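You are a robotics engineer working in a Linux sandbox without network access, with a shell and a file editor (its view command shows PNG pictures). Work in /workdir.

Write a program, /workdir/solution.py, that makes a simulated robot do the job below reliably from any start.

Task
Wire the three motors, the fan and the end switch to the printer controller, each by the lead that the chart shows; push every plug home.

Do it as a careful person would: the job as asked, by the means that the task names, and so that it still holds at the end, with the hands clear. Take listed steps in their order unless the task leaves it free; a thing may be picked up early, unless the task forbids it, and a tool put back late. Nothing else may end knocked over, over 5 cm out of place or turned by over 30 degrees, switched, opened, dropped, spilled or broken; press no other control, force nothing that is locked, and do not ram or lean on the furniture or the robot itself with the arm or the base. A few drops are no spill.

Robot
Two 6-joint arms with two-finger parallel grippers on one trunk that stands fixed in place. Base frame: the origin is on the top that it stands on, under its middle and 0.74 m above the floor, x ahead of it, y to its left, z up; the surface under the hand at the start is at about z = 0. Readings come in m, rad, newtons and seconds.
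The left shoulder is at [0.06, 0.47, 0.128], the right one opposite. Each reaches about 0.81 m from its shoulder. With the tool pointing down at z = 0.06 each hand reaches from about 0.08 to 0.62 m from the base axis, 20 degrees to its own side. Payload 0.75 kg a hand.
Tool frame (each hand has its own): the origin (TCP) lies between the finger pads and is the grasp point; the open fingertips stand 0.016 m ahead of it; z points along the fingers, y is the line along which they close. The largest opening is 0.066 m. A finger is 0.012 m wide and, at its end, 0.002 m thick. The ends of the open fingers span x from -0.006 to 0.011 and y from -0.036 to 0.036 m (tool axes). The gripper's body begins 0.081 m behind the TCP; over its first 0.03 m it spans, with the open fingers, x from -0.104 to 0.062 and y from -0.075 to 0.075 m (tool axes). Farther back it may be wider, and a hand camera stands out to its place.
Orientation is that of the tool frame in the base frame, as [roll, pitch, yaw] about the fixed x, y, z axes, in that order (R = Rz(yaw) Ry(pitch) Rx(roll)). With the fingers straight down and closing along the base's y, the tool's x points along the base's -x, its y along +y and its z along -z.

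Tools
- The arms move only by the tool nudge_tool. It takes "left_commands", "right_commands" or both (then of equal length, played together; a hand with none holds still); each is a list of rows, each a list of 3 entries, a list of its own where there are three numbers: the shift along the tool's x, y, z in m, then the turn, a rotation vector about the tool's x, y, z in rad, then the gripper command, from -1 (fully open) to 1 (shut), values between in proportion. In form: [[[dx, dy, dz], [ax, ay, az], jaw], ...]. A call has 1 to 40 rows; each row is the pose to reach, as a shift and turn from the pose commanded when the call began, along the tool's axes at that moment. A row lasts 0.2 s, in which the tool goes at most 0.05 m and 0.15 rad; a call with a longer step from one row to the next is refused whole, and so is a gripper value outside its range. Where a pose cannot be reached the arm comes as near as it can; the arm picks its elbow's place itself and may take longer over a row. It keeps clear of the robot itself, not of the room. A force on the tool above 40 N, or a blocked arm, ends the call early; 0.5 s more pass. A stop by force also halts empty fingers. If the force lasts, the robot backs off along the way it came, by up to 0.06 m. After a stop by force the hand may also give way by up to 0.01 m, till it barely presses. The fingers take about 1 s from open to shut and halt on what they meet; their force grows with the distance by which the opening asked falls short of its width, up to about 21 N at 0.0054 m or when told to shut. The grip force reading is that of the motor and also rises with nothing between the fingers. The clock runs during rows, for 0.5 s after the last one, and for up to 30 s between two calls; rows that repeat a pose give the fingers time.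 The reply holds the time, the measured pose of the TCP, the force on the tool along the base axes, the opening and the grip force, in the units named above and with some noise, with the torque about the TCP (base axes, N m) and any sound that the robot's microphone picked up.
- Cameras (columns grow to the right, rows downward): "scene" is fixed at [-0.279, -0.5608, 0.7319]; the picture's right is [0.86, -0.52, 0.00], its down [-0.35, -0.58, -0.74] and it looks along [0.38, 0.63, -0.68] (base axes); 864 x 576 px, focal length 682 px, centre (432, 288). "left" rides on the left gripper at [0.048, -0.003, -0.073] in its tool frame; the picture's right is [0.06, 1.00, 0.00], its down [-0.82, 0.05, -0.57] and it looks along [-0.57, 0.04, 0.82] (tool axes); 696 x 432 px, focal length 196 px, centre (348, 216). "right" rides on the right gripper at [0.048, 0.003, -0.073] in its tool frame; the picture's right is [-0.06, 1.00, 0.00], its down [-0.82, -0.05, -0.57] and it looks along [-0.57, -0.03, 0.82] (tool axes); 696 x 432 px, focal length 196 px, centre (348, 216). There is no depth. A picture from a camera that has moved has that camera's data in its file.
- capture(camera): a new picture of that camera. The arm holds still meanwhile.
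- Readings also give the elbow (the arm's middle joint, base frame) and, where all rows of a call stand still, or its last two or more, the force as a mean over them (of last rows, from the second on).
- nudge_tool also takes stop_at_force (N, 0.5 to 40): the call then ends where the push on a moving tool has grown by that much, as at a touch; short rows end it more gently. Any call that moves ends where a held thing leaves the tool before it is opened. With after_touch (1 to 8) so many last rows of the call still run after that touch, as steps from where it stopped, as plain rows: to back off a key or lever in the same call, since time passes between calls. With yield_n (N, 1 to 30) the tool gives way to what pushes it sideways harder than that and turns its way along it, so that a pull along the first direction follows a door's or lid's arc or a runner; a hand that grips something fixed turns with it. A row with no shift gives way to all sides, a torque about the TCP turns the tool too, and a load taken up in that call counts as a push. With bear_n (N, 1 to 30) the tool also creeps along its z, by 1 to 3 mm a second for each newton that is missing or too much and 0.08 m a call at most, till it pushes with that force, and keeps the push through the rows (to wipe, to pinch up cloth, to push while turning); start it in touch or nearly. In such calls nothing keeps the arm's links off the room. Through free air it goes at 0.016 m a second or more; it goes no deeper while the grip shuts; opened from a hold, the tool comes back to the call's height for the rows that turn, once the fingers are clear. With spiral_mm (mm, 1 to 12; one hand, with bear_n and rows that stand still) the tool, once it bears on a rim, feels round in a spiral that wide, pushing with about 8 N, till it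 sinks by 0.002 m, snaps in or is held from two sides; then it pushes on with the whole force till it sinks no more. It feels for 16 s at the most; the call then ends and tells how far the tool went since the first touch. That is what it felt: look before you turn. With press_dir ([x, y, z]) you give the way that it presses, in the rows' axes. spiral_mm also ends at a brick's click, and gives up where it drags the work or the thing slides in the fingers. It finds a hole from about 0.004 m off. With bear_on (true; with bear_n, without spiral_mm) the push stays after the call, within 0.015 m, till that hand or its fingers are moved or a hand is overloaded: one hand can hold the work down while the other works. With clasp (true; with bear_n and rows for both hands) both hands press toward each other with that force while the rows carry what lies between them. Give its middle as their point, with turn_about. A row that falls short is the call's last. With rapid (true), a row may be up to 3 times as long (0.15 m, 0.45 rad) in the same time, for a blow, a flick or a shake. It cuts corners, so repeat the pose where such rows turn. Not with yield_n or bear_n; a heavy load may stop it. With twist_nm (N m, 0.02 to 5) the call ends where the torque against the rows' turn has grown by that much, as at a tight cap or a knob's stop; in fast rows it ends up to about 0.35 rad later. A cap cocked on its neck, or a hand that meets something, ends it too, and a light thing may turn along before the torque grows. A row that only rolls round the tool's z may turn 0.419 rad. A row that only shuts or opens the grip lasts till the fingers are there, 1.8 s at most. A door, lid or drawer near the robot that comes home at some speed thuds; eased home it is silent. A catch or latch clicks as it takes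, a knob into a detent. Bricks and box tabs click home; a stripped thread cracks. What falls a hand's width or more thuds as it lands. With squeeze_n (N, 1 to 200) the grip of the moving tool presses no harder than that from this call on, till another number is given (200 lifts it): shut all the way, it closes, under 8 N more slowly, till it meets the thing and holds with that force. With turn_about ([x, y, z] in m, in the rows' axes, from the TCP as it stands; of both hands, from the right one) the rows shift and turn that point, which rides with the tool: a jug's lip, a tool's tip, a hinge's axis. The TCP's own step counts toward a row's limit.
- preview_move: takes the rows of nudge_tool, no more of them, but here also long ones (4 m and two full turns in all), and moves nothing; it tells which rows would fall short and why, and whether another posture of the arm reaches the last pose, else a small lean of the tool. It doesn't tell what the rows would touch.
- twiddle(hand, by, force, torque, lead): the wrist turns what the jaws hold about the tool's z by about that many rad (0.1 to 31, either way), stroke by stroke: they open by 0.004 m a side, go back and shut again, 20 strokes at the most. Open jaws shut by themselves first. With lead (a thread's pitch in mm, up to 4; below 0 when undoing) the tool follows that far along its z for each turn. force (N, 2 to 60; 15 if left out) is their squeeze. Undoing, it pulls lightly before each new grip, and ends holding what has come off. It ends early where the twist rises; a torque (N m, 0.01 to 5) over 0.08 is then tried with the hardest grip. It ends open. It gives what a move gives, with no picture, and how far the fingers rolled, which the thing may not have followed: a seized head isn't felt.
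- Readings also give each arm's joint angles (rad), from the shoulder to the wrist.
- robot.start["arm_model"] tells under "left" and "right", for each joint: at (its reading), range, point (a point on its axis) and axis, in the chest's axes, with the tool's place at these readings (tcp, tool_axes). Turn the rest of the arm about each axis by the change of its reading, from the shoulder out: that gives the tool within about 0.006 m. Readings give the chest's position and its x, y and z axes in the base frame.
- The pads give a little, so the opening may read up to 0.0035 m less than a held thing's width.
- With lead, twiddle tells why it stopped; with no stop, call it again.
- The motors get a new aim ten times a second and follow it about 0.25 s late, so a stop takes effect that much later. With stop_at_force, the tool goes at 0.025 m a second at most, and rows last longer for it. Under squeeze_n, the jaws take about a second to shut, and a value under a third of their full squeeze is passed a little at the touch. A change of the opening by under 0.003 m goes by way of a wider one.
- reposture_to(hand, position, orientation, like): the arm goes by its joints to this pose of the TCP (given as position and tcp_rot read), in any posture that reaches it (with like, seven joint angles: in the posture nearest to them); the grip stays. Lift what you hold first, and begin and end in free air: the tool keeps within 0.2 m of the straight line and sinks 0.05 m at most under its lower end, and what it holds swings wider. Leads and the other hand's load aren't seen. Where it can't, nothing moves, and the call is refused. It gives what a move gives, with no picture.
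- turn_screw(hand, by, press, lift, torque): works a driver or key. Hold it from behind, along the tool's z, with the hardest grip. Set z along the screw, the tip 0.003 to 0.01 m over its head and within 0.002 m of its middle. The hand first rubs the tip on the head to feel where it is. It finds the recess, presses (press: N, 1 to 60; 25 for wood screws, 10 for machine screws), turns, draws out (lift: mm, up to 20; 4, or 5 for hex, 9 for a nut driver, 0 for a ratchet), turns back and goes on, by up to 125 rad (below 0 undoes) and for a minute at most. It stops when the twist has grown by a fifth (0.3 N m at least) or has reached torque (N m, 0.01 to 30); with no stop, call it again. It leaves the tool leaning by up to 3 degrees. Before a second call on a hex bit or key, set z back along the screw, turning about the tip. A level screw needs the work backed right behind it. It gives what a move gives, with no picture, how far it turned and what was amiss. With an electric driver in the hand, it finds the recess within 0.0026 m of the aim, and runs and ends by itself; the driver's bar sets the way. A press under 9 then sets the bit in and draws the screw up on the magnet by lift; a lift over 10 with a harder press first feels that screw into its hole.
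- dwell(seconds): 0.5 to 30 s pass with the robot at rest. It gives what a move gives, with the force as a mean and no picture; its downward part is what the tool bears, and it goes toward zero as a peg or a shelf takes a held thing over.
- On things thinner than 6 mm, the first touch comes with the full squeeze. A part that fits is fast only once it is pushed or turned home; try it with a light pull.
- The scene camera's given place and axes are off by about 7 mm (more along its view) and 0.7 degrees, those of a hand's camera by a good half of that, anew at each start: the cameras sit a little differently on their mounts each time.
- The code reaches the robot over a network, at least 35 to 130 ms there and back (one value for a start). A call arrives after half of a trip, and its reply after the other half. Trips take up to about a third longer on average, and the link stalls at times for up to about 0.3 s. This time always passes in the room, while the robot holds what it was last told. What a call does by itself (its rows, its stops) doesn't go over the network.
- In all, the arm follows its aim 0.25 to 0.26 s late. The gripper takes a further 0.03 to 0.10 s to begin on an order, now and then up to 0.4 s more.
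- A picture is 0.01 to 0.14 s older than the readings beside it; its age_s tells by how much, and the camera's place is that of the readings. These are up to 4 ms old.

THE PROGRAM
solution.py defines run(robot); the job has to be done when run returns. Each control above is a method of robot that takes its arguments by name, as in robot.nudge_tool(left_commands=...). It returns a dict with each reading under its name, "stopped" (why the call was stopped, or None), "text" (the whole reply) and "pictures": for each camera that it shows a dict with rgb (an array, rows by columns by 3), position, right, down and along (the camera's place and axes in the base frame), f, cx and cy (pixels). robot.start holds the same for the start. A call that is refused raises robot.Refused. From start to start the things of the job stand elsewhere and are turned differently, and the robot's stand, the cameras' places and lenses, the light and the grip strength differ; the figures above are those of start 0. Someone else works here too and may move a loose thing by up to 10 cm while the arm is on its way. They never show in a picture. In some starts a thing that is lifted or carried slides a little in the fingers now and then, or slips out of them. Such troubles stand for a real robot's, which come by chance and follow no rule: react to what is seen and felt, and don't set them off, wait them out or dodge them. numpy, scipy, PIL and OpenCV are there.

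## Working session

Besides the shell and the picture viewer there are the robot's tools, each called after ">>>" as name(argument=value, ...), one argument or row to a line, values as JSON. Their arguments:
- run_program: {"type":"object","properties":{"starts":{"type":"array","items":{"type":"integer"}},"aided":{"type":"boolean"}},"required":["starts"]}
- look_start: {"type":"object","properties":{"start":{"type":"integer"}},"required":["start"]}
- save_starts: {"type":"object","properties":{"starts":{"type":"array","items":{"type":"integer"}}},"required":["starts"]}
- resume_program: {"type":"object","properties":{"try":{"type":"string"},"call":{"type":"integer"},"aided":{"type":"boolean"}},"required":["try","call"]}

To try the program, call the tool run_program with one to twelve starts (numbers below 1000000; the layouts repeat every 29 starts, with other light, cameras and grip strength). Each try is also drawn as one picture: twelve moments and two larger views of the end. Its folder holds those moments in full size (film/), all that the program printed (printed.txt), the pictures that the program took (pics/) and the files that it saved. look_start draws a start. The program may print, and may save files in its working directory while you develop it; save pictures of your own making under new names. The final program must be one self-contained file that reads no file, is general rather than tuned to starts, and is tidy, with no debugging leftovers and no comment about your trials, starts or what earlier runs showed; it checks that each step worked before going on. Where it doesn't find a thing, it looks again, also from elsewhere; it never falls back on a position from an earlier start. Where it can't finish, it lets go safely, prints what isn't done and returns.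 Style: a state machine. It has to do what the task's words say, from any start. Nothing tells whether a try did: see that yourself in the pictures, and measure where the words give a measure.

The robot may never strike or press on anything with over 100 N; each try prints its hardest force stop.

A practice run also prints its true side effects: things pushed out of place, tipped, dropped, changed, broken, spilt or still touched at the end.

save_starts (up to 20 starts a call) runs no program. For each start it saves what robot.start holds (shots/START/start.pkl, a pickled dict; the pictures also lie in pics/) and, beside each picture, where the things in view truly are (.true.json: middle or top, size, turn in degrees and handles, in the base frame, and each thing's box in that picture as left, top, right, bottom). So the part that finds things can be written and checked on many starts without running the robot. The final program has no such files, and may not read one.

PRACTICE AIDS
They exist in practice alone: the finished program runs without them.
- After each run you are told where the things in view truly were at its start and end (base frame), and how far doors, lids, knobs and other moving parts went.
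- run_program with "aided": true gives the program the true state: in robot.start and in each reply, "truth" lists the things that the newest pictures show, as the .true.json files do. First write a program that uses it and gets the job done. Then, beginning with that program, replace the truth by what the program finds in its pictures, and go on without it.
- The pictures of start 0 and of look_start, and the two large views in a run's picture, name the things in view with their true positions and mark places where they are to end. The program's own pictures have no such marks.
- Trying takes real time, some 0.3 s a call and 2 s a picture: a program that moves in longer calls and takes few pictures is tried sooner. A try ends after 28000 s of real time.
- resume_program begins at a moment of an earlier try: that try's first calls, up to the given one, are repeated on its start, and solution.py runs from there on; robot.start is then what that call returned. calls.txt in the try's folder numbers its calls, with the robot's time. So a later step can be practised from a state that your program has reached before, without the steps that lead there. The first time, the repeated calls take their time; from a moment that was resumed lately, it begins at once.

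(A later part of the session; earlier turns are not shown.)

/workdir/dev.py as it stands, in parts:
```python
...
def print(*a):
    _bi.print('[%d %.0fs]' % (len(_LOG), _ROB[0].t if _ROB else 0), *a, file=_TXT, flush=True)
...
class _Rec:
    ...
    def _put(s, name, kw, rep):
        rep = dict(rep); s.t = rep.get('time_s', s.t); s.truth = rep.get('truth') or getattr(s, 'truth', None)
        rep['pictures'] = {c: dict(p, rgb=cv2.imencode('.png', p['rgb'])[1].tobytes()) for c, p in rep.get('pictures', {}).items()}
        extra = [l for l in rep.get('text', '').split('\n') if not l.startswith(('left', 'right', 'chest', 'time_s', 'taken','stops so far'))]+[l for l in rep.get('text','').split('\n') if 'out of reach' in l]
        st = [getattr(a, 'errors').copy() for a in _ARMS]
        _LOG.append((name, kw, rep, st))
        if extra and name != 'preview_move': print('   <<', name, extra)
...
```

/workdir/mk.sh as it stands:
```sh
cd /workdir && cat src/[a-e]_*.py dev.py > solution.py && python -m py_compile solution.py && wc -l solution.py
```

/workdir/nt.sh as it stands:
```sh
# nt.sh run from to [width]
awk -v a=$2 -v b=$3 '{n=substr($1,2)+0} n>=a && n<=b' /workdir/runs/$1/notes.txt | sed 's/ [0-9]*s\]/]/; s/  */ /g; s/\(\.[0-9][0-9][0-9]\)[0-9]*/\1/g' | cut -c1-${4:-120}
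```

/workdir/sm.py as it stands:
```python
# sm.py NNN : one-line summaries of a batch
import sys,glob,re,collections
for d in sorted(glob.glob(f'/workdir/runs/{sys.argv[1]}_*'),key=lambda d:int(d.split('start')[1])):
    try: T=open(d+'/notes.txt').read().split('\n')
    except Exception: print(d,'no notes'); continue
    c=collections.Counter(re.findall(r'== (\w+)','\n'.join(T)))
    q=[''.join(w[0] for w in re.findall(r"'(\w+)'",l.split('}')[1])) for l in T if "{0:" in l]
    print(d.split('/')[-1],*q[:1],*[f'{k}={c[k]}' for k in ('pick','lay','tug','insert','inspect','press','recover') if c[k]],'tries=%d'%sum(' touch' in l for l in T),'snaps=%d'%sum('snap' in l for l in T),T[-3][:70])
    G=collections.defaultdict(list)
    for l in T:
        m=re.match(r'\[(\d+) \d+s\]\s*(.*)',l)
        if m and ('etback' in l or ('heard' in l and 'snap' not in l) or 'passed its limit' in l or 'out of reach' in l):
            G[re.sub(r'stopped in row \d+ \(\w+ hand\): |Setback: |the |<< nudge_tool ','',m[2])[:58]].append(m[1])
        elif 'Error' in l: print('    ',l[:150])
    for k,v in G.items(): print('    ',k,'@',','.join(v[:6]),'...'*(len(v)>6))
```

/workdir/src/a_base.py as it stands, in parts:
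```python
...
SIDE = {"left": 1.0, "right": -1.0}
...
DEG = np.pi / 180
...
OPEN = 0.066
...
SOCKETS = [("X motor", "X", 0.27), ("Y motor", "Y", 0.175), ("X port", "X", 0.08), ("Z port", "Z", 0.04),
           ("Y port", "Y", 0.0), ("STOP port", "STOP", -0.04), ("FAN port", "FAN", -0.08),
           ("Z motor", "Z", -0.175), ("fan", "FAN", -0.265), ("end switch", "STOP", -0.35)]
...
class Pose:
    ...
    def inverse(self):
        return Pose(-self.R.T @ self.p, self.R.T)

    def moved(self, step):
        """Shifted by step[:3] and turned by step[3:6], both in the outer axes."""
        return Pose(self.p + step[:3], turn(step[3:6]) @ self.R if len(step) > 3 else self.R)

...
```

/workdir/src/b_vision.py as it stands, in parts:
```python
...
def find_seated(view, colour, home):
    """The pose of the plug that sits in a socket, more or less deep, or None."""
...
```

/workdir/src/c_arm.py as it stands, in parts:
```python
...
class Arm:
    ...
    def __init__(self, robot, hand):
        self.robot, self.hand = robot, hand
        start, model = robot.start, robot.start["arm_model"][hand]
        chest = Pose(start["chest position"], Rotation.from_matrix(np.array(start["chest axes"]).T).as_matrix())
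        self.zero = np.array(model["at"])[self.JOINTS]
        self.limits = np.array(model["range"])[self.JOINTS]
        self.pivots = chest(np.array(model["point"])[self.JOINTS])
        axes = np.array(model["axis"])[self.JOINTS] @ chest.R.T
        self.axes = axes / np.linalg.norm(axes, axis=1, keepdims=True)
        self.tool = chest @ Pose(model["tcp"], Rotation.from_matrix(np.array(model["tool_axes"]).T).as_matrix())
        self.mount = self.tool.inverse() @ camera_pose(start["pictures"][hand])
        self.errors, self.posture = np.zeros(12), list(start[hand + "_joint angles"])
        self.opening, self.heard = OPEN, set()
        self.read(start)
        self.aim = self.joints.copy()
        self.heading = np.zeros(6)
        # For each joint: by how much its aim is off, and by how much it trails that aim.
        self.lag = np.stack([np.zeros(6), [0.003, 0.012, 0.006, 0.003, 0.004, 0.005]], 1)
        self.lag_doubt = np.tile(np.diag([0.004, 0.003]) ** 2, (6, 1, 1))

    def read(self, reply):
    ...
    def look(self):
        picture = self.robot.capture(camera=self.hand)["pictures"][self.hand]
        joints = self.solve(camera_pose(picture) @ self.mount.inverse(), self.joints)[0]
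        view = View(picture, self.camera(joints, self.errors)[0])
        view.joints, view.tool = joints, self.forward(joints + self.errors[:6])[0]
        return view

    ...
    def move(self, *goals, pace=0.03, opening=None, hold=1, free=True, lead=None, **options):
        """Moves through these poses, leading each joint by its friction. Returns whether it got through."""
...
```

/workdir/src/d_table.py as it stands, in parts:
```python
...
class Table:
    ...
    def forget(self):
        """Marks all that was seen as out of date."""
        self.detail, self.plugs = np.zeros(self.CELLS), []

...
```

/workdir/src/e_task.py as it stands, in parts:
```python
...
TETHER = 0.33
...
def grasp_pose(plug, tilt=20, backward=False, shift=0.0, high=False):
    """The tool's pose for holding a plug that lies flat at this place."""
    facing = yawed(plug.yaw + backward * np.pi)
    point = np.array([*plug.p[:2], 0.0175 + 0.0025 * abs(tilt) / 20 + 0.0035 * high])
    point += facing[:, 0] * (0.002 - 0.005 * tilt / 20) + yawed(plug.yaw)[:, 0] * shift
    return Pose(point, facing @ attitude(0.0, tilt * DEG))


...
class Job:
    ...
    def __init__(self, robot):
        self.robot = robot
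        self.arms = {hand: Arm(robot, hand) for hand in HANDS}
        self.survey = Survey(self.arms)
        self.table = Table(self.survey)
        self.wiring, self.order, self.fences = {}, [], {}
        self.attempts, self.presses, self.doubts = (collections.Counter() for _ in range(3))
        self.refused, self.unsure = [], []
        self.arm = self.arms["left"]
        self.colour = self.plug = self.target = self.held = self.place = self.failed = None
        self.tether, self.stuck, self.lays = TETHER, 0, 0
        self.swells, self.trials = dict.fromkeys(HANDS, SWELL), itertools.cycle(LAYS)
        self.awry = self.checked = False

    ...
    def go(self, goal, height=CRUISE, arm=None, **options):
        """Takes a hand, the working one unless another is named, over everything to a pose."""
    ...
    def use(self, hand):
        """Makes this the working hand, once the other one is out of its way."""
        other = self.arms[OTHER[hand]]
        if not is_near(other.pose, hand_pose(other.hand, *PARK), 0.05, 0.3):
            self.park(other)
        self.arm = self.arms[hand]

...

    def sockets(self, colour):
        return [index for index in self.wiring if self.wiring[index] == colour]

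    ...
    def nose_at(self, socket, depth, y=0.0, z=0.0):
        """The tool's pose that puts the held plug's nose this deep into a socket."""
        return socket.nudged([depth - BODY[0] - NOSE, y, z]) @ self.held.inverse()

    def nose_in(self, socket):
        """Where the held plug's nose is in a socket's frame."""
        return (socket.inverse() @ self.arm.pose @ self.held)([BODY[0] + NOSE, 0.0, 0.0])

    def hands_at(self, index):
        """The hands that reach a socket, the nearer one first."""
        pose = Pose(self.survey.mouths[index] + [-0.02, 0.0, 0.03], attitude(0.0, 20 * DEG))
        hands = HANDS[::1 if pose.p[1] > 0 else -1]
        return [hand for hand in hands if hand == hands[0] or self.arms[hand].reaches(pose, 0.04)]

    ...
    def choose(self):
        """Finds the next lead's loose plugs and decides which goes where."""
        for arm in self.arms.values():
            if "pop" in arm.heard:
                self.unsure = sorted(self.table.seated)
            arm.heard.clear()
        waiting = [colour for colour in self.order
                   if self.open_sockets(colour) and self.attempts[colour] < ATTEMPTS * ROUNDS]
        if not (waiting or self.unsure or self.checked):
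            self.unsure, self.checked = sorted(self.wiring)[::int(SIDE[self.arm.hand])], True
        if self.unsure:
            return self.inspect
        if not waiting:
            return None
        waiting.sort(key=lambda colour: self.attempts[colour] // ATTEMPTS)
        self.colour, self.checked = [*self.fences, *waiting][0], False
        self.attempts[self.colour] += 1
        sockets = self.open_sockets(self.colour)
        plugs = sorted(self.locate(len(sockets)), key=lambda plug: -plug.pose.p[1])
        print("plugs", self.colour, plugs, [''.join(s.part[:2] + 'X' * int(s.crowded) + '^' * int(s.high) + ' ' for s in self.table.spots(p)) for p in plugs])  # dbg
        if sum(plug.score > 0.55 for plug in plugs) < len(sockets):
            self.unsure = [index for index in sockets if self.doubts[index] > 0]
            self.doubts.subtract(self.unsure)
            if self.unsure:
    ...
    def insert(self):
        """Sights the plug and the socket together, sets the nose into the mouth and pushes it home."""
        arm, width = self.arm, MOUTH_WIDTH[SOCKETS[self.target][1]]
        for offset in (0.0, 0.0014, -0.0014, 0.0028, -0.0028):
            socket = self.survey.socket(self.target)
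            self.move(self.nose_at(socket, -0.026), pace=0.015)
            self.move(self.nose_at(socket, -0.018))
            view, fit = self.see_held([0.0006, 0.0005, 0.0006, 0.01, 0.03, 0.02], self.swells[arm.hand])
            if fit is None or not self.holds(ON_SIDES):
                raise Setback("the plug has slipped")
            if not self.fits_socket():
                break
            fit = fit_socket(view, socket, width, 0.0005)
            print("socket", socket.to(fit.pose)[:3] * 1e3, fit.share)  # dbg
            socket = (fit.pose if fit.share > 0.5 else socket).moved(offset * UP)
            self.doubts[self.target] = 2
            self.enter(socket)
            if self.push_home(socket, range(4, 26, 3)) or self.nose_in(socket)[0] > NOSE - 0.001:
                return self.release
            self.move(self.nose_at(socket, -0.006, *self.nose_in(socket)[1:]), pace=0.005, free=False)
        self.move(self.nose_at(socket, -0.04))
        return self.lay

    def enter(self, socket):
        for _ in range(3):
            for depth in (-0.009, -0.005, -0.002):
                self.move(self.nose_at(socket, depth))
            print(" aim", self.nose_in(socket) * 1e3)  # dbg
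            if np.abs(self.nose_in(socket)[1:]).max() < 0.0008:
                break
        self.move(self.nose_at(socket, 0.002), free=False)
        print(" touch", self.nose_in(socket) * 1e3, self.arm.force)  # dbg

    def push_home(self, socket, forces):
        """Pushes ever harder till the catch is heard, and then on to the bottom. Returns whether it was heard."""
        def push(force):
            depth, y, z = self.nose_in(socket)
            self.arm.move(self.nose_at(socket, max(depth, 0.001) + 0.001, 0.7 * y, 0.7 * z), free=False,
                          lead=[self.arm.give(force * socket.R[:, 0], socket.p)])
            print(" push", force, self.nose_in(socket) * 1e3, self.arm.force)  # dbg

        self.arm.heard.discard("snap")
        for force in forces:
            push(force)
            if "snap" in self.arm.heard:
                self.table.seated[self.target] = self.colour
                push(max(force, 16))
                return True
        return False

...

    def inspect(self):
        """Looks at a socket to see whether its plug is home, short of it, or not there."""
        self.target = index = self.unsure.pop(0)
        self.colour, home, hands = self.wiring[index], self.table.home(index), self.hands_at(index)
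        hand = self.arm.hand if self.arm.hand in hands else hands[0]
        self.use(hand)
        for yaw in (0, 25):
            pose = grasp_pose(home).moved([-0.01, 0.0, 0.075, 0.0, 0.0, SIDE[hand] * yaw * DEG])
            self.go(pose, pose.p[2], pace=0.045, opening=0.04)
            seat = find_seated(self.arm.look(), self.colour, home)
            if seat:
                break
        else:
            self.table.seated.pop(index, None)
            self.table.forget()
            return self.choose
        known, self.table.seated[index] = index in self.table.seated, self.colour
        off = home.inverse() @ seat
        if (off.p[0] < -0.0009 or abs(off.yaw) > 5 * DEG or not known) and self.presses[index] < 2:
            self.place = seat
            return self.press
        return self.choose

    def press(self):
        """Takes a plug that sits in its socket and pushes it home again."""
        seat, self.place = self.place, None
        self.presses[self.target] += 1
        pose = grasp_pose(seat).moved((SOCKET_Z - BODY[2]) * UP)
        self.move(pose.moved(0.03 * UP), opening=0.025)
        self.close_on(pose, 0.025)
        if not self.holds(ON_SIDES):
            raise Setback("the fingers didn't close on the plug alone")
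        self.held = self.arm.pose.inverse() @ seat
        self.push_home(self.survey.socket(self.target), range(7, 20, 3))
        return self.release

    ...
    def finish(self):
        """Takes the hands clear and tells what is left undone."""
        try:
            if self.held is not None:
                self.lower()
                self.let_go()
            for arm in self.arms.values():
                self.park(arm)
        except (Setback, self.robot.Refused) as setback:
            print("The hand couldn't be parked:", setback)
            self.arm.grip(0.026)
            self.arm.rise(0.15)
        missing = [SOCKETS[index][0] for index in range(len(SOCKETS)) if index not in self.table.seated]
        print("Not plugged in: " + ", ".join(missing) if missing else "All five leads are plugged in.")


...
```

```bash
cd /workdir && sh nt.sh 018_start19 386 470 130 | grep -v "tip \[\| aim\|push [0-9] " | head -70
```

```text
[387] carried [-0.2 1.9 1.7] 0.015
[388] == insert ['purple'] 5 left
[391] held [ 0.872 -1.274 12.779] [ 0.28 -1.641 0.548] 0.999 -0.295
[391] socket [-0.144 0.261 -0.121] 0.999
[395] touch [-0.203 -0.932 -0.108] [-2.6 4.8 1.3]
[398] push 10 [ 3.938 -0.522 -0.09 ] [-10.3 0.2 1.9]
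[399] << nudge_tool ['heard: snap']
[399] push 13 [ 7.779 -0.531 0.164] [-17. 5.2 -0.7]
[400] push 16 [ 7.974 -0.792 0.175] [-18.5 1.1 2.9]
[400] == release ['purple'] 5 left
[401] << nudge_tool ['heard: pop']
[404] seated fit [ 9.102 -3.751 0.162] 2.755 0.063 0.0
[404] == choose ['purple'] 5 left
[404] == inspect ['purple'] 5 left
[407] seated fit [0.749 0.113 0.05 ] 0.054 0.720 0.778
[407] == choose ['red'] 0 left
[407] == inspect ['red'] 0 left
[410] seated fit [1.019 0.131 0.027] 2.040 0.926 0.957
[410] == choose ['red'] 2 left
[410] == inspect ['red'] 2 left
[413] seated fit [-0.889 1.469 0.006] -1.277 0.288 0.0
[416] seated fit [-5.465 -0.642 0.036] 9.447 0.268 0.0
[416] == choose ['purple'] 5 left
[416] == inspect ['purple'] 5 left
[422] seated fit [-0.058 -0.239 0.068] 0.920 0.999 0.942
[422] == choose ['yellow'] 6 right
[422] == inspect ['yellow'] 6 right
[425] seated fit [ 0.184 -0.218 0.061] -0.206 0.999 0.962
[425] == choose ['yellow'] 8 right
[425] == inspect ['yellow'] 8 right
[428] seated fit [-0.079 -0.198 0.053] -0.259 0.999 0.969
[428] == choose ['purple'] 9 right
[431] plugs purple [<purple 0.201 -0.071 z6.2 yaw52 s0.85>] ['bo boX no ']
[431] == pick ['purple'] 5 right
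[434] near <purple 0.201 -0.071 z6.6 yaw53 s0.80> bo boX no 
[435] spot body facing 53 right
[438] at [ 1.332 0.074 -0.443] [0.7 1.6 3.2]
[439] width 0.015 [-0.7 -0.4 4.7]
[440] held [ 1.008 0.398 13.236] [-1.465 2.33 53.157] 0.999 -0.261
[442] == carry ['purple'] 5 right
[444] carried [0. 0.6 3.9] 0.015
[445] == insert ['purple'] 5 right
[448] held [ 1.21 0.384 12.897] [0.11 0.83 0.18] 0.999 -0.257
[448] socket [-0.066 0.015 -0.039] 0.999
[458] touch [-0.385 0.065 0.047] [-3.2 -6.5 3.8]
[461] push 10 [3.531 0.23 0.145] [-11.5 -2.8 -1.7]
[462] << nudge_tool ['heard: snap']
[462] push 13 [7.755 0.198 0.233] [-13.5 -1.6 -0.8]
[463] push 16 [8.214 0.539 0.128] [-21. -8.4 6.2]
[463] == release ['purple'] 5 right
[467] seated fit [-0.088 -0.182 0.082] -0.191 0.999 0.942
[467] == choose ['purple'] 5 right
```

View /workdir/runs/018_start19/film.png

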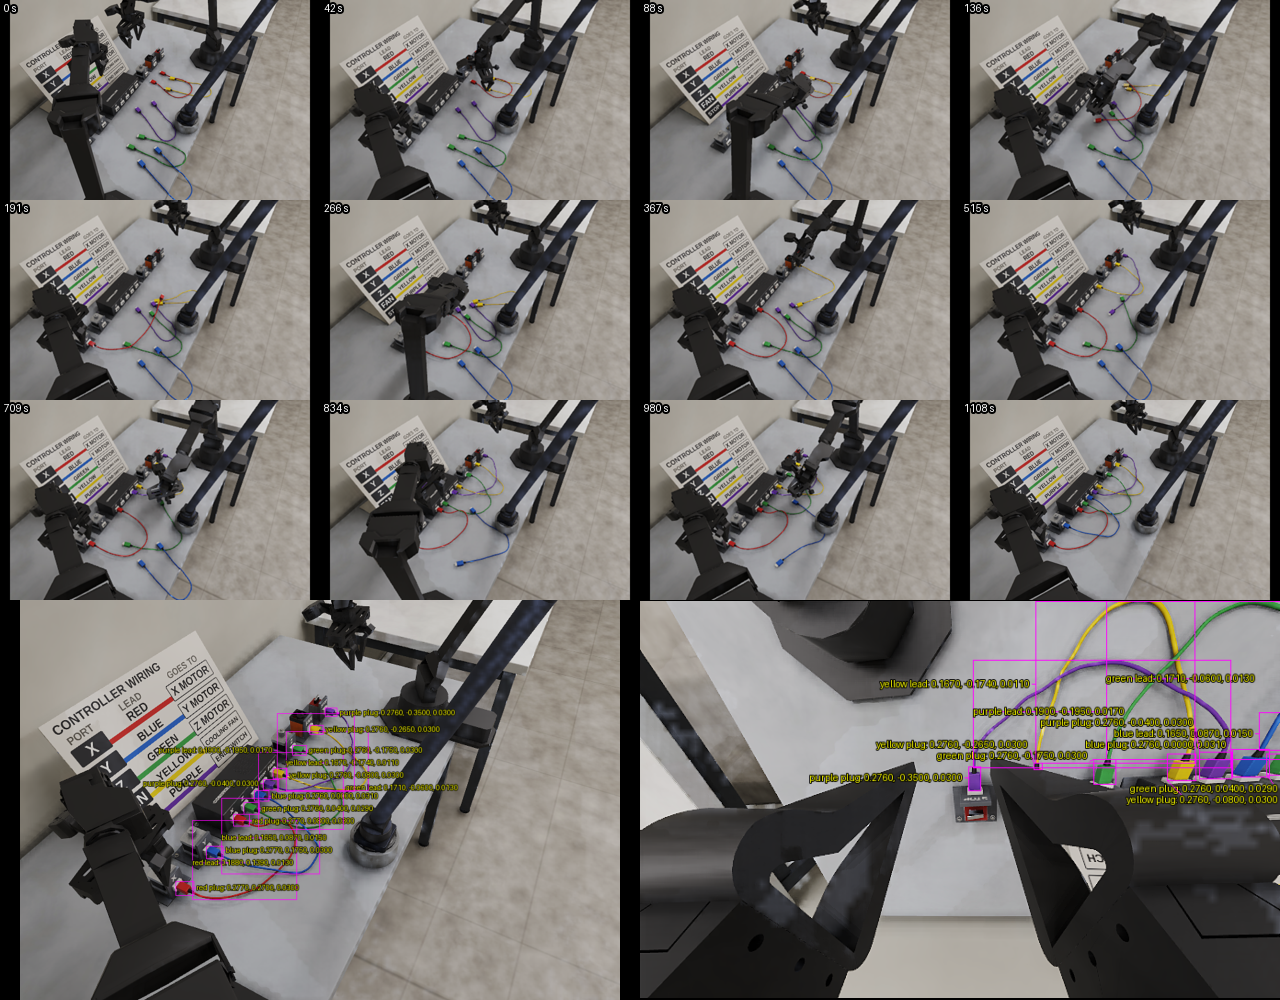

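```bash
cd /workdir && cat > ins.py <<'E'
import glob,re,sys,numpy as np
ok=[];bad=[]
for d in sorted(sum([glob.glob(f'runs/{b}_*') for b in sys.argv[1:]],[])):
    cur=None
    def fin():
        global cur
        if cur: (ok if cur['snap'] else bad).append(cur)
        cur=None
    for l in open(d+'/notes.txt'):
        m=re.match(r'\[(\d+) \d+s\]\s*(touch|push \d+)\s*\[([^\]]*)\]',l)
        if m:
            v=np.array(m[3].split(),float)
            if m[2]=='touch': fin(); cur=dict(run=d[5:],at=m[1],seq=[v],snap=False)
            elif cur: cur['seq'].append(v)
        elif 'snap' in l and cur: cur['snap']=True
        elif '==' in l: fin()
    fin()
print(len(ok),len(bad))
for k in range(4):
    a=np.array([c['seq'][k] for c in ok if len(c['seq'])>k]); print(k,'depth pct',np.percentile(a[:,0],[0,1,5,50,95]).round(1),'aside',np.percentile(np.abs(a[:,1:]).max(1),[50,95,99,100]).round(1))
print('max aside ok',np.sort([max(np.abs(v[1:]).max() for v in c['seq']) for c in ok])[-8:])
print('n pushes',np.bincount([len(c['seq']) for c in ok]))
for c in bad: print(c['run'],c['at'],' '.join('%.1f'%v[0] for v in c['seq']),'| aside',' '.join('%.1f'%np.abs(v[1:]).max() for v in c['seq']))
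E
python ins.py 012 013 015 018
```

```text
284 20
0 depth pct [-1.1 -0.8 -0.5  0.3  1.2] aside [0.8 1.6 2.2 3.8]
1 depth pct [0.  0.1 0.4 1.5 2.2] aside [0.8 1.8 2.3 4.2]
2 depth pct [0.2 0.4 1.  2.2 3.2] aside [0.7 1.5 2.5 4.5]
3 depth pct [0.1 0.6 2.  3.7 6.1] aside [0.5 1.3 1.9 2.9]
max aside ok [2.06  2.071 2.221 2.622 2.675 2.999 3.287 4.453]
n pushes [  0   0   0   0   0  15 120 103  32  13   1]
012_start1 153 -25.7 | aside 11.0
012_start2 187 -25.9 -15.1 | aside 11.5 16.0
012_start3 720 -26.2 | aside 13.5
012_start4 195 -23.3 2.1 19.8 | aside 12.3 14.8 12.4
012_start4 1454 -25.1 -15.2 -7.3 | aside 13.2 24.2 26.9
012_start7 654 -24.9 -10.3 | aside 12.1 15.6
012_start9 817 -25.3 -10.4 | aside 12.3 15.7
018_start1 474 -0.0 0.2 0.3 0.4 0.5 0.5 0.4 -0.1 0.0 | aside 2.4 2.5 2.6 3.4 3.1 2.6 2.4 2.7 2.7
018_start10 531 -2.8 -2.5 -1.9 -1.9 0.4 0.4 0.4 0.4 0.3 | aside 2.0 3.2 3.9 4.5 5.0 5.0 4.7 4.6 4.4
018_start10 547 -2.4 -2.2 -2.2 -1.8 -1.4 0.2 0.2 0.2 0.6 | aside 1.5 2.3 3.6 3.9 4.2 4.0 3.7 3.6 3.7
018_start10 593 -2.1 -1.6 -1.2 -1.7 1.0 0.8 0.7 0.8 0.9 | aside 1.0 1.6 2.2 3.5 6.3 6.8 6.3 5.9 5.6
018_start10 612 -3.1 -2.8 -2.9 -2.3 1.0 1.0 0.9 0.9 1.0 | aside 2.5 7.1 11.4 6.4 3.3 3.1 2.9 2.4 2.3
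018_start10 631 -2.4 -2.0 -1.9 -1.7 -1.2 -0.6 1.0 0.9 0.9 | aside 2.1 3.1 3.1 3.5 3.5 4.3 7.1 7.7 7.6
018_start10 647 -1.0 0.9 1.0 1.0 1.1 1.1 1.0 1.0 1.1 | aside 0.9 0.6 0.8 0.8 1.0 1.0 1.2 1.0 1.1
018_start10 663 -1.4 -1.8 -1.7 -1.4 1.0 1.0 1.0 0.9 0.9 | aside 1.4 1.7 1.4 4.1 4.9 5.3 5.2 5.1 4.8
018_start10 709 -2.4 -2.0 -1.5 -1.5 -1.6 1.0 0.7 1.0 1.3 | aside 0.9 2.1 5.6 6.3 7.7 9.6 8.5 7.9 6.5
018_start10 728 -2.8 -2.1 -1.9 -1.5 -1.1 1.4 1.4 1.3 1.5 | aside 1.5 1.7 2.4 2.5 3.4 6.6 6.4 6.1 6.0
018_start10 747 -2.3 -2.0 -1.8 1.1 1.0 1.1 1.0 0.9 1.0 | aside 2.4 3.0 3.2 6.7 6.7 6.6 6.6 5.9 5.5
018_start10 763 -0.5 1.0 1.1 1.0 1.1 1.0 1.1 1.1 1.2 | aside 0.8 2.1 2.3 2.1 2.1 2.1 1.9 2.0 2.7
018_start10 782 -2.2 -1.6 -1.1 -0.9 -0.8 0.9 1.0 1.1 1.5 | aside 2.5 4.9 6.1 8.1 8.4 9.1 8.4 8.1 7.6
```

```bash
cd /workdir && mkdir -p old/src_018 && cp src/*.py old/src_018/ && python - <<'E'
import re
p='src/c_arm.py'; s=open(p).read()
s=s.replace("self.opening, self.heard = OPEN, set()","self.opening, self.heard = OPEN, collections.Counter()")
open(p,'w').write(s)
p='src/e_task.py'; s=open(p).read()
def rep(a,b):
    global s
    assert s.count(a)==1,(s.count(a),a)
    s=s.replace(a,b)
rep("""        self.refused, self.unsure = [], []
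""","""        self.refused, self.unsure, self.suspects = [], [], {}
""")
rep("self.tether, self.stuck, self.lays = TETHER, 0, 0","self.tether, self.stuck, self.lays, self.pops = TETHER, 0, 0, 0")
rep('''    def sockets(self, colour):
''','''    def heard(self, sound):
        """How often a plug's catch has been heard to snap in, or to pop open."""
        return sum(arm.heard[sound] for arm in self.arms.values())

    def sockets(self, colour):
''')
rep('''        for arm in self.arms.values():
            if "pop" in arm.heard:
                self.unsure = sorted(self.table.seated)
            arm.heard.clear()
''','''        if self.heard("pop") > self.pops:
            self.unsure, self.pops = sorted(self.table.seated), self.heard("pop")
''')
rep('''        if self.unsure:
            return self.inspect
        if not waiting:
''','''        if self.unsure:
            return self.inspect
        if self.suspects and self.heard("snap") - self.pops < len(self.table.seated):
            return self.press
        if not waiting:
''')
rep('''            self.enter(socket)
            if self.push_home''','''            self.enter(socket, -0.009)
            if self.nose_in(socket)[0] < -0.0013:
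                self.sweep(socket)
                self.enter(socket, -0.004)
            if self.push_home''')
rep('''    def enter(self, socket):
        for _ in range(3):
            for depth in (-0.009, -0.005, -0.002):
''','''    def enter(self, socket, start):
        """Brings the nose straight up to the mouth from this depth."""
        for _ in range(3):
            for depth in np.linspace(start, -0.002, 3):
''')
rep('''    def push_home(self, socket, forces):''','''    def sweep(self, socket):
        """Comes down before the mouth from above, to get a cable that hangs across it under the plug."""
        print("sweep")  # dbg
        corners = [(-0.014, 0.0), (-0.014, 0.018), (-0.002, 0.018), (-0.002, -0.006), (-0.003, 0.0)]
        self.move(*(self.nose_at(socket, depth, 0.0, z) for depth, z in corners), pace=0.005, free=False)

    def push_home(self, socket, forces):''')
rep('''        self.arm.heard.discard("snap")
        for force in forces:
            push(force)
            if "snap" in self.arm.heard:
                self.table.seated[self.target] = self.colour
                push(max(force, 16))
                return True
''','''        snaps = self.heard("snap")
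        for force in forces:
            push(force)
            if self.heard("snap") > snaps:
                self.table.seated[self.target] = self.colour
                push(max(force, 16))
                return True
            if np.abs(self.nose_in(socket)[1:]).max() > 0.005:
                break
''')
a=s.index("    def inspect(self):"); b=s.index("        self.presses[self.target] += 1")
s=s[:a]+'''    def look_at_socket(self, index):
        """Makes this socket the target and looks at it. Returns the pose of the plug in it, or None."""
        self.target, self.colour = index, self.wiring[index]
        home, hands = self.table.home(index), self.hands_at(index)
        hand = self.arm.hand if self.arm.hand in hands else hands[0]
        self.suspects.pop(index, None)
        self.use(hand)
        for yaw in (0, 25):
            pose = grasp_pose(home).moved([-0.01, 0.0, 0.075, 0.0, 0.0, SIDE[hand] * yaw * DEG])
            self.go(pose, pose.p[2], pace=0.045, opening=0.04)
            seat = find_seated(self.arm.look(), self.colour, home)
            if seat:
                return seat
        self.table.seated.pop(index, None)
        self.table.forget()
        return None

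    def inspect(self):
        """Sees whether a socket's plug is there, and suspects it if it may be short of home."""
        index = self.unsure.pop(0)
        seat = self.look_at_socket(index)
        if seat:
            off = self.table.home(index).inverse() @ seat
            short = off.p[0] < -0.0009 or abs(off.yaw) > 5 * DEG or index not in self.table.seated
            if short and self.presses[index] < 3:
                self.suspects[index] = off.p[0]
            self.table.seated[index] = self.colour
        return self.choose

    def press(self):
        """A catch is open: takes the plug that stands out farthest and pushes it home again."""
        seat = self.look_at_socket(min(self.suspects, key=self.suspects.get))
        if seat is None:
            return self.choose
'''+s[b:]
rep('''        self.presses[self.target] += 1
''','''        self.presses[self.target] += 1
''')
open(p,'w').write(s)
p='dev.py'; s=open(p).read()
rep("cv2.imencode('.png', p['rgb'])","cv2.imencode('.jpg', p['rgb'], [cv2.IMWRITE_JPEG_QUALITY, 96, cv2.IMWRITE_JPEG_SAMPLING_FACTOR, cv2.IMWRITE_JPEG_SAMPLING_FACTOR_444])")
open(p,'w').write(s)
E
python -c "import cv2; print(cv2.__version__, cv2.IMWRITE_JPEG_SAMPLING_FACTOR_444)"; sh mk.sh; grep -n "imdecode" *.py | head; sed -n '/def release/,/def recover/p' src/e_task.py
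```

```text
4.12.0 1118481
1698 solution.py
lg.py:9:    p=dict(P[cam]); p['rgb']=cv2.imdecode(np.frombuffer(p['rgb'],np.uint8),1); return p
    def release(self):
        """Lets go of the plug in its socket and looks at how it sits."""
        self.let_go()
        pose = self.arm.pose
        self.unsure.insert(0, self.target)
        self.lays = 0
        self.move(pose.moved([-0.004, 0.0, 0.02]), pose.moved([-0.01, 0.0, 0.05]))
        seat = find_seated(self.arm.look(), self.colour, self.table.home(self.target))
        if seat and self.table.home(self.target).inverse()(seat.p)[0] > -0.002:
            self.table.seated[self.unsure.pop(0)] = self.colour
        return self.choose

    # ------------------------------------------------------------ states: checking

    def look_at_socket(self, index):
        """Makes this socket the target and looks at it. Returns the pose of the plug in it, or None."""
        self.target, self.colour = index, self.wiring[index]
        home, hands = self.table.home(index), self.hands_at(index)
        hand = self.arm.hand if self.arm.hand in hands else hands[0]
        self.suspects.pop(index, None)
        self.use(hand)
        for yaw in (0, 25):
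            pose = grasp_pose(home).moved([-0.01, 0.0, 0.075, 0.0, 0.0, SIDE[hand] * yaw * DEG])
            self.go(pose, pose.p[2], pace=0.045, opening=0.04)
            seat = find_seated(self.arm.look(), self.colour, home)
            if seat:
                return seat
        self.table.seated.pop(index, None)
        self.table.forget()
        return None

    def inspect(self):
        """Sees whether a socket's plug is there, and suspects it if it may be short of home."""
        index = self.unsure.pop(0)
        seat = self.look_at_socket(index)
        if seat:
            off = self.table.home(index).inverse() @ seat
            short = off.p[0] < -0.0009 or abs(off.yaw) > 5 * DEG or index not in self.table.seated
            if short and self.presses[index] < 3:
                self.suspects[index] = off.p[0]
            self.table.seated[index] = self.colour
        return self.choose

    def press(self):
        """A catch is open: takes the plug that stands out farthest and pushes it home again."""
        seat = self.look_at_socket(min(self.suspects, key=self.suspects.get))
        if seat is None:
            return self.choose
        self.presses[self.target] += 1
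        pose = grasp_pose(seat).moved((SOCKET_Z - BODY[2]) * UP)
        self.move(pose.moved(0.03 * UP), opening=0.025)
        self.close_on(pose, 0.025)
        if not self.holds(ON_SIDES):
            raise Setback("the fingers didn't close on the plug alone")
        self.held = self.arm.pose.inverse() @ seat
        self.push_home(self.survey.socket(self.target), range(7, 20, 3))
        return self.release

    # ------------------------------------------------------------ states: ending

    def recover(self):
```

```bash
cd /workdir && python - <<'E'
p='src/e_task.py'; s=open(p).read()
def rep(a,b):
    global s
    assert s.count(a)==1,(s.count(a),a)
    s=s.replace(a,b)
rep('''        self.unsure.insert(0, self.target)
        self.lays = 0
''','''        self.unsure, self.lays = [self.target], 0
''')
rep('''        if seat and self.table.home(self.target).inverse()(seat.p)[0] > -0.002:
            self.table.seated[self.unsure.pop(0)] = self.colour
''','''        if seat and self.target in self.table.seated:
            self.unsure = []
''')
rep('''        self.presses[self.target] += 1
''','''        self.presses[self.target] += 1
        self.unsure = [self.target]
''')
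rep('''        print("Not plugged in: " + ", ".join(missing) if missing else "All five leads are plugged in.")
''','''        if missing:
            print("Not plugged in: " + ", ".join(missing))
        elif self.heard("snap") - self.heard("pop") < len(SOCKETS):
            print("All plugs are in their sockets, but not every catch was heard to take.")
        else:
            print("All five leads are plugged in.")
''')
open(p,'w').write(s)
E
sh mk.sh
```

```text
1703 solution.py
```

>>> run_program(
  starts=[10,13,14,15,16,17,18,2],
  aided=true,
)

```text
start 10: the program ran to its end; ended at 709 s after 596 calls; force stops 0; side effects: none; picture: runs/019_start10/film.png
truly, at the start (base frame, m): red lead middle [0.115, -0.04, 0.003]; red plug middle [0.243, -0.014, 0.006], turned -109.0 degrees; red plug middle [0.217, -0.09, 0.006], turned -109.0 degrees; blue lead middle [0.072, 0.329, 0.003]; blue plug middle [0.196, 0.34, 0.006], turned -104.0 degrees; blue plug middle [0.176, 0.262, 0.006], turned -104.0 degrees; green lead middle [0.126, 0.161, 0.003]; green plug middle [0.25, 0.167, 0.006], turned -106.0 degrees; green plug middle [0.228, 0.09, 0.006], turned -106.0 degrees; yellow lead middle [0.095, -0.351, 0.003]; yellow plug middle [0.178, -0.259, 0.006], turned -61.0 degrees; yellow plug middle [0.217, -0.329, 0.006], turned -61.0 degrees; purple lead middle [0.048, -0.001, 0.003]; purple plug middle [0.172, 0.008, 0.006], turned -105.0 degrees; purple plug middle [0.152, -0.07, 0.006], turned -105.0 degrees; wiring chart middle [0.511, -0.107, 0.133], turned -88.0 degrees
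truly, at the end (base frame, m): red lead middle [0.173, 0.157, 0.012]; red plug middle [0.276, 0.27, 0.03], turned -90.0 degrees; red plug middle [0.276, 0.08, 0.03], turned -90.0 degrees; blue lead middle [0.165, 0.086, 0.015]; blue plug middle [0.276, 0.175, 0.03], turned -90.0 degrees; blue plug middle [0.277, 0.0, 0.03], turned -90.0 degrees; green lead middle [0.184, -0.033, 0.016]; green plug middle [0.276, 0.04, 0.03], turned -90.0 degrees; green plug middle [0.276, -0.175, 0.03], turned -91.0 degrees; yellow lead middle [0.167, -0.167, 0.011]; yellow plug middle [0.276, -0.08, 0.029], turned -90.0 degrees; yellow plug middle [0.276, -0.265, 0.029], turned -90.0 degrees; purple lead middle [0.189, -0.191, 0.017]; purple plug middle [0.276, -0.04, 0.029], turned -89.0 degrees; purple plug middle [0.276, -0.349, 0.03], turned -94.0 degrees; wiring chart middle [0.511, -0.107, 0.133], turned -88.0 degrees
[597 709s] All five leads are plugged in.

start 13: the program ran to its end; ended at 695 s after 555 calls; force stops 0; side effects: none; picture: runs/019_start13/film.png
truly, at the start (base frame, m): red lead middle [0.107, -0.136, 0.003]; red plug middle [0.216, -0.075, 0.006], turned -77.0 degrees; red plug middle [0.227, -0.148, 0.006], turned -81.0 degrees; blue lead middle [0.003, 0.25, 0.003]; blue plug middle [0.126, 0.234, 0.006], turned -116.0 degrees; blue plug middle [0.091, 0.162, 0.006], turned -116.0 degrees; green lead middle [0.128, 0.095, 0.003]; green plug middle [0.237, 0.128, 0.006], turned -95.0 degrees; green plug middle [0.23, 0.049, 0.006], turned -95.0 degrees; yellow lead middle [0.105, -0.338, 0.003]; yellow plug middle [0.188, -0.246, 0.006], turned -61.0 degrees; yellow plug middle [0.227, -0.316, 0.006], turned -61.0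 degrees; purple lead middle [0.076, -0.024, 0.003]; purple plug middle [0.176, 0.065, 0.006], turned -64.0 degrees; purple plug middle [0.19, -0.016, 0.006], turned -61.0 degrees; wiring chart middle [0.516, 0.018, 0.133], turned -86.0 degrees
truly, at the end (base frame, m): red lead middle [0.169, 0.163, 0.014]; red plug middle [0.276, 0.27, 0.03], turned -90.0 degrees; red plug middle [0.276, 0.08, 0.03], turned -90.0 degrees; blue lead middle [0.165, 0.087, 0.015]; blue plug middle [0.276, 0.175, 0.03], turned -90.0 degrees; blue plug middle [0.277, 0.0, 0.03], turned -90.0 degrees; green lead middle [0.189, -0.037, 0.014]; green plug middle [0.276, 0.04, 0.03], turned -90.0 degrees; green plug middle [0.277, -0.175, 0.03], turned -90.0 degrees; yellow lead middle [0.167, -0.174, 0.011]; yellow plug middle [0.276, -0.08, 0.03], turned -90.0 degrees; yellow plug middle [0.277, -0.265, 0.03], turned -90.0 degrees; purple lead middle [0.19, -0.192, 0.017]; purple plug middle [0.276, -0.04, 0.03], turned -90.0 degrees; purple plug middle [0.276, -0.349, 0.031], turned -93.0 degrees
[556 695s] All five leads are plugged in.

start 14: the program ran to its end; ended at 851 s after 741 calls; force stops 0; side effects: none; picture: runs/019_start14/film.png
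truly, at the start (base frame, m): red lead middle [0.014, -0.096, 0.003]; red plug middle [0.134, -0.064, 0.006], turned -93.0 degrees; red plug middle [0.129, -0.144, 0.006], turned -94.0 degrees; blue lead middle [0.007, 0.24, 0.004]; blue plug middle [0.089, 0.333, 0.006], turned -59.0 degrees; blue plug middle [0.129, 0.264, 0.006], turned -61.0 degrees; green lead middle [0.025, 0.203, 0.003]; green plug middle [0.148, 0.181, 0.006], turned -121.0 degrees; green plug middle [0.107, 0.111, 0.006], turned -115.0 degrees; yellow lead middle [0.116, -0.196, 0.003]; yellow plug middle [0.233, -0.152, 0.006], turned -89.0 degrees; yellow plug middle [0.234, -0.232, 0.006], turned -89.0 degrees; purple lead middle [0.098, -0.065, 0.003]; purple plug middle [0.187, 0.021, 0.006], turned -65.0 degrees; purple plug middle [0.221, -0.051, 0.006], turned -65.0 degrees; wiring chart middle [0.498, 0.056, 0.133], turned -89.0 degrees
truly, at the end (base frame, m): red lead middle [0.174, 0.15, 0.014]; red plug middle [0.276, 0.27, 0.03], turned -90.0 degrees; red plug middle [0.277, 0.08, 0.03], turned -90.0 degrees; blue lead middle [0.165, 0.085, 0.014]; blue plug middle [0.277, 0.175, 0.03], turned -90.0 degrees; blue plug middle [0.276, 0.0, 0.03], turned -90.0 degrees; green lead middle [0.181, -0.037, 0.015]; green plug middle [0.277, 0.04, 0.03], turned -90.0 degrees; green plug middle [0.276, -0.175, 0.029], turned -90.0 degrees; yellow lead middle [0.166, -0.178, 0.01]; yellow plug middle [0.276, -0.081, 0.028], turned -87.0 degrees; yellow plug middle [0.276, -0.265, 0.03], turned -90.0 degrees; purple lead middle [0.191, -0.197, 0.016]; purple plug middle [0.276, -0.04, 0.03], turned -90.0 degrees; purple plug middle [0.276, -0.35, 0.03], turned -91.0 degrees; wiring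 chart middle [0.498, 0.056, 0.133], turned -89.0 degrees
[742 851s] All five leads are plugged in.

start 15: the program ran to its end; ended at 710 s after 576 calls; force stops 0; side effects: none; picture: runs/019_start15/film.png
truly, at the start (base frame, m): red lead middle [0.126, 0.006, 0.003]; red plug middle [0.25, 0.003, 0.006], turned -110.0 degrees; red plug middle [0.222, -0.072, 0.006], turned -110.0 degrees; blue lead middle [0.118, 0.349, 0.003]; blue plug middle [0.24, 0.332, 0.006], turned -117.0 degrees; blue plug middle [0.205, 0.261, 0.006], turned -117.0 degrees; green lead middle [0.07, 0.157, 0.003]; green plug middle [0.194, 0.157, 0.006], turned -109.0 degrees; green plug middle [0.169, 0.082, 0.006], turned -109.0 degrees; yellow lead middle [0.056, -0.367, 0.003]; yellow plug middle [0.16, -0.299, 0.006], turned -75.0 degrees; yellow plug middle [0.18, -0.376, 0.006], turned -75.0 degrees; purple lead middle [0.047, 0.006, 0.004]; purple plug middle [0.171, 0.006, 0.006], turned -109.0 degrees; purple plug middle [0.146, -0.07, 0.006], turned -109.0 degrees; wiring chart middle [0.523, -0.018, 0.133], turned -89.0 degrees
truly, at the end (base frame, m): red lead middle [0.167, 0.174, 0.013]; red plug middle [0.276, 0.27, 0.03], turned -90.0 degrees; red plug middle [0.276, 0.08, 0.03], turned -90.0 degrees; blue lead middle [0.165, 0.087, 0.014]; blue plug middle [0.276, 0.175, 0.03], turned -90.0 degrees; blue plug middle [0.277, 0.0, 0.03], turned -90.0 degrees; green lead middle [0.169, -0.066, 0.013]; green plug middle [0.276, 0.04, 0.029], turned -90.0 degrees; green plug middle [0.277, -0.175, 0.03], turned -90.0 degrees; yellow lead middle [0.167, -0.173, 0.012]; yellow plug middle [0.277, -0.08, 0.03], turned -90.0 degrees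; yellow plug middle [0.277, -0.265, 0.03], turned -90.0 degrees; purple lead middle [0.19, -0.195, 0.017]; purple plug middle [0.276, -0.04, 0.03], turned -90.0 degrees; purple plug middle [0.276, -0.35, 0.03], turned -91.0 degrees
[577 710s] All five leads are plugged in.

start 16: the program ran to its end; ended at 1592 s after 1271 calls; force stops 0; side effects: none; picture: runs/019_start16/film.png
truly, at the start (base frame, m): red lead middle [0.035, -0.17, 0.003]; red plug middle [0.131, -0.092, 0.006], turned -70.0 degrees; red plug middle [0.159, -0.166, 0.007], turned -70.0 degrees; blue lead middle [0.109, 0.352, 0.003]; blue plug middle [0.232, 0.366, 0.006], turned -103.0 degrees; blue plug middle [0.214, 0.288, 0.006], turned -103.0 degrees; green lead middle [0.134, 0.181, 0.003]; green plug middle [0.245, 0.237, 0.006], turned -82.0 degrees; green plug middle [0.256, 0.158, 0.006], turned -82.0 degrees; yellow lead middle [0.059, -0.203, 0.004]; yellow plug middle [0.179, -0.249, 0.006], turned -129.0 degrees; yellow plug middle [0.118, -0.307, 0.006], turned -127.0 degrees; purple lead middle [0.069, -0.07, 0.003]; purple plug middle [0.155, 0.01, 0.006], turned -58.0 degrees; purple plug middle [0.197, -0.058, 0.006], turned -58.0 degrees; wiring chart middle [0.513, 0.001, 0.133], turned -87.0 degrees
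truly, at the end (base frame, m): red lead middle [0.211, 0.147, 0.026]; red plug middle [0.276, 0.08, 0.03], turned -90.0 degrees; red plug middle [0.276, 0.27, 0.03], turned -89.0 degrees; blue lead middle [0.188, 0.043, 0.028]; blue plug middle [0.276, 0.175, 0.03], turned -90.0 degrees; blue plug middle [0.275, -0.002, 0.03], turned -83.0 degrees; green lead middle [0.169, -0.07, 0.015]; green plug middle [0.276, 0.04, 0.031], turned -88.0 degrees; green plug middle [0.277, -0.175, 0.03], turned -90.0 degrees; yellow lead middle [0.225, -0.136, 0.02]; yellow plug middle [0.276, -0.265, 0.03], turned -91.0 degrees; yellow plug middle [0.275, -0.08, 0.03], turned -90.0 degrees; purple lead middle [0.194, -0.187, 0.011]; purple plug middle [0.276, -0.04, 0.029], turned -90.0 degrees; purple plug middle [0.276, -0.349, 0.03], turned -92.0 degrees
[1272 1592s] All five leads are plugged in.

start 17: the program ran to its end; ended at 1690 s after 1329 calls; force stops 0; side effects: none; picture: runs/019_start17/film.png
truly, at the start (base frame, m): red lead middle [0.118, -0.217, 0.003]; red plug middle [0.213, -0.168, 0.006], turned -64.0 degrees; red plug middle [0.249, -0.239, 0.006], turned -64.0 degrees; blue lead middle [0.108, 0.33, 0.003]; blue plug middle [0.209, 0.401, 0.006], turned -74.0 degrees; blue plug middle [0.231, 0.324, 0.006], turned -74.0 degrees; green lead middle [0.112, 0.079, 0.003]; green plug middle [0.178, 0.183, 0.006], turned -52.0 degrees; green plug middle [0.229, 0.121, 0.006], turned -52.0 degrees; yellow lead middle [0.047, -0.29, 0.003]; yellow plug middle [0.169, -0.267, 0.006], turned -98.0 degrees; yellow plug middle [0.157, -0.347, 0.006], turned -98.0 degrees; purple lead middle [0.104, 0.013, 0.004]; purple plug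 middle [0.216, 0.065, 0.006], turned -80.0 degrees; purple plug middle [0.224, -0.01, 0.006], turned -84.0 degrees; wiring chart middle [0.503, 0.118, 0.133], turned -90.0 degrees
truly, at the end (base frame, m): red lead middle [0.171, 0.163, 0.012]; red plug middle [0.276, 0.27, 0.03], turned -89.0 degrees; red plug middle [0.276, 0.081, 0.03], turned -91.0 degrees; blue lead middle [0.192, 0.078, 0.02]; blue plug middle [0.276, 0.175, 0.03], turned -90.0 degrees; blue plug middle [0.276, 0.0, 0.03], turned -90.0 degrees; green lead middle [0.204, -0.045, 0.024]; green plug middle [0.276, 0.039, 0.029], turned 92.0 degrees; green plug middle [0.276, -0.175, 0.03], turned -91.0 degrees; yellow lead middle [0.17, -0.156, 0.012]; yellow plug middle [0.276, -0.08, 0.03], turned -90.0 degrees; yellow plug middle [0.275, -0.264, 0.028], turned -93.0 degrees; purple lead middle [0.198, -0.189, 0.02]; purple plug middle [0.276, -0.041, 0.03], turned -89.0 degrees; purple plug middle [0.276, -0.35, 0.029], turned -90.0 degrees; wiring chart middle [0.503, 0.118, 0.133], turned -90.0 degrees
[1330 1690s] All five leads are plugged in.

start 18: the program ran to its end; ended at 1698 s after 1052 calls; force stops 0; side effects: none; picture: runs/019_start18/film.png
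truly, at the start (base frame, m): red lead middle [0.037, -0.061, 0.004]; red plug middle [0.141, 0.004, 0.006], turned -81.0 degrees; red plug middle [0.162, -0.08, 0.006], turned -79.0 degrees; blue lead middle [0.125, 0.363, 0.003]; blue plug middle [0.249, 0.359, 0.006], turned -111.0 degrees; blue plug middle [0.22, 0.284, 0.006], turned -111.0 degrees; green lead middle [0.093, 0.133, 0.003]; green plug middle [0.19, 0.21, 0.006], turned -71.0 degrees; green plug middle [0.217, 0.134, 0.006], turned -71.0 degrees; yellow lead middle [0.009, -0.209, 0.003]; yellow plug middle [0.132, -0.222, 0.006], turned -115.0 degrees; purple lead middle [0.129, 0.01, 0.003]; purple plug middle [0.237, 0.071, 0.006], turned -79.0 degrees; purple plug middle [0.252, -0.007, 0.006], turned -79.0 degrees; wiring chart middle [0.493, -0.033, 0.133], turned -90.0 degrees
truly, at the end (base frame, m): red lead middle [0.037, -0.061, 0.004]; red plug middle [0.141, 0.004, 0.006], turned -81.0 degrees; red plug middle [0.162, -0.08, 0.006], turned -79.0 degrees; blue lead middle [0.125, 0.363, 0.003]; blue plug middle [0.249, 0.359, 0.006], turned -111.0 degrees; blue plug middle [0.22, 0.284, 0.006], turned -111.0 degrees; green lead middle [0.093, 0.133, 0.003]; green plug middle [0.19, 0.21, 0.006], turned -71.0 degrees; green plug middle [0.217, 0.134, 0.006], turned -71.0 degrees; yellow lead middle [0.009, -0.209, 0.003]; yellow plug middle [0.132, -0.222, 0.006], turned -115.0 degrees; yellow plug middle [0.098, -0.294, 0.006], turned -115.0 degrees; purple lead middle [0.129, 0.01, 0.003]; purple plug middle [0.237, 0.071, 0.006], turned -79.0 degrees; purple plug middle [0.252, -0.007, 0.006], turned -79.0 degrees; wiring chart middle [0.493, -0.033, 0.133], turned -90.0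 degrees
[1053 1698s] Not plugged in: X motor, Y motor, X port, Z port, Y port, STOP port, FAN port, Z motor, fan, end switch

start 2: the program ran to its end; ended at 741 s after 615 calls; force stops 0; side effects: none; picture: runs/019_start2/film.png
truly, at the start (base frame, m): red lead middle [0.017, -0.077, 0.003]; red plug middle [0.138, -0.101, 0.006], turned -120.0 degrees; red plug middle [0.098, -0.17, 0.006], turned -120.0 degrees; blue lead middle [0.124, 0.257, 0.003]; blue plug middle [0.239, 0.303, 0.006], turned -87.0 degrees; blue plug middle [0.243, 0.223, 0.006], turned -87.0 degrees; green lead middle [0.001, 0.125, 0.003]; green plug middle [0.124, 0.142, 0.006], turned -101.0 degrees; green plug middle [0.109, 0.064, 0.006], turned -101.0 degrees; yellow lead middle [0.013, -0.253, 0.003]; yellow plug middle [0.13, -0.213, 0.006], turned -90.0 degrees; yellow plug middle [0.131, -0.293, 0.006], turned -90.0 degrees; purple lead middle [0.094, -0.132, 0.007]; purple plug middle [0.202, -0.075, 0.006], turned -83.0 degrees; purple plug middle [0.212, -0.154, 0.006], turned -83.0 degrees; wiring chart middle [0.524, -0.057, 0.133], turned -89.0 degrees
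truly, at the end (base frame, m): red lead middle [0.186, 0.136, 0.014]; red plug middle [0.276, 0.27, 0.028], turned -89.0 degrees; red plug middle [0.276, 0.08, 0.03], turned -90.0 degrees; blue lead middle [0.167, 0.099, 0.014]; blue plug middle [0.277, 0.175, 0.03], turned -90.0 degrees; blue plug middle [0.276, 0.0, 0.03], turned -90.0 degrees; green lead middle [0.171, -0.059, 0.013]; green plug middle [0.277, 0.04, 0.03], turned -90.0 degrees; green plug middle [0.276, -0.175, 0.03], turned -90.0 degrees; yellow lead middle [0.166, -0.172, 0.012]; yellow plug middle [0.276, -0.08, 0.03], turned -90.0 degrees; yellow plug middle [0.276, -0.265, 0.03], turned -90.0 degrees; purple lead middle [0.19, -0.196, 0.017]; purple plug middle [0.276, -0.04, 0.03], turned -90.0 degrees; purple plug middle [0.276, -0.35, 0.03], turned -91.0 degrees; wiring chart middle [0.524, -0.057, 0.133], turned -89.0 degrees
[616 741s] All five leads are plugged in.
```

```bash
cd /workdir; python sm.py 019; sh nt.sh 019_start18 0 60 160 | head -40
```

```text
019_start2 rypgbrygbp pick=14 lay=4 insert=10 inspect=10 tries=10 snaps=10 [616 741s] All five leads are plugged in.
019_start10 ypgrbrygbp pick=14 lay=5 tug=2 insert=10 inspect=10 tries=10 snaps=10 [597 709s] All five leads are plugged in.
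019_start13 rypgbrygbp pick=15 lay=3 tug=3 insert=10 inspect=10 recover=1 tries=10 snaps=10 [556 695s] All five leads are plugged in.
     fingers didn't close on cable @ 330 
019_start14 rpygbrygbp pick=15 lay=4 tug=5 insert=11 inspect=18 press=2 recover=6 tries=11 snaps=11 [742 851s] All five leads are plugged in.
     fingers didn't close on cable @ 335,350,409,424,439 
     ['heard: pop'] @ 454 
     fingers didn't close on plug alone @ 517 
019_start15 ypgrbrygbp pick=12 lay=3 tug=1 insert=10 inspect=10 tries=10 snaps=10 [577 710s] All five leads are plugged in.
019_start16 rpygbrygbp pick=30 lay=15 tug=7 insert=15 inspect=19 recover=6 tries=13 snaps=12 [1272 1592s] All five leads are plugged in.
     fingers didn't close on cable @ 451 
     yellow lead can't be taken anywhere @ 533,744 
     fingers didn't close on plug alone @ 725,886 
     right hand can't get to [ 0.185 -0.078  0.024] @ 826 
     ['heard: pop, pop'] @ 948 
019_start17 rypgbrygbp pick=31 lay=18 tug=7 insert=15 inspect=22 recover=3 tries=15 snaps=12 [1330 1690s] All five leads are plugged in.
     left hand has no way to [0.19  0.048 0.111] @ 540 
     ["left hand out of reach, approached as far as arm can: ro @ 739 
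     ['heard: pop, pop'] @ 884 
     fingers didn't close on cable @ 1111 
     right hand has no way to [ 0.189 -0.086  0.11 ] @ 1194 
019_start18 recover=29 tries=0 snaps=0 [1053 1698s] Not plugged in: X motor, Y motor, X port, Z port, Y port,
     chart couldn't be read @ 63,97,131,165,199,233 ...
[1] == find_sockets [None] None left
[35] == read_chart [None] None right
```

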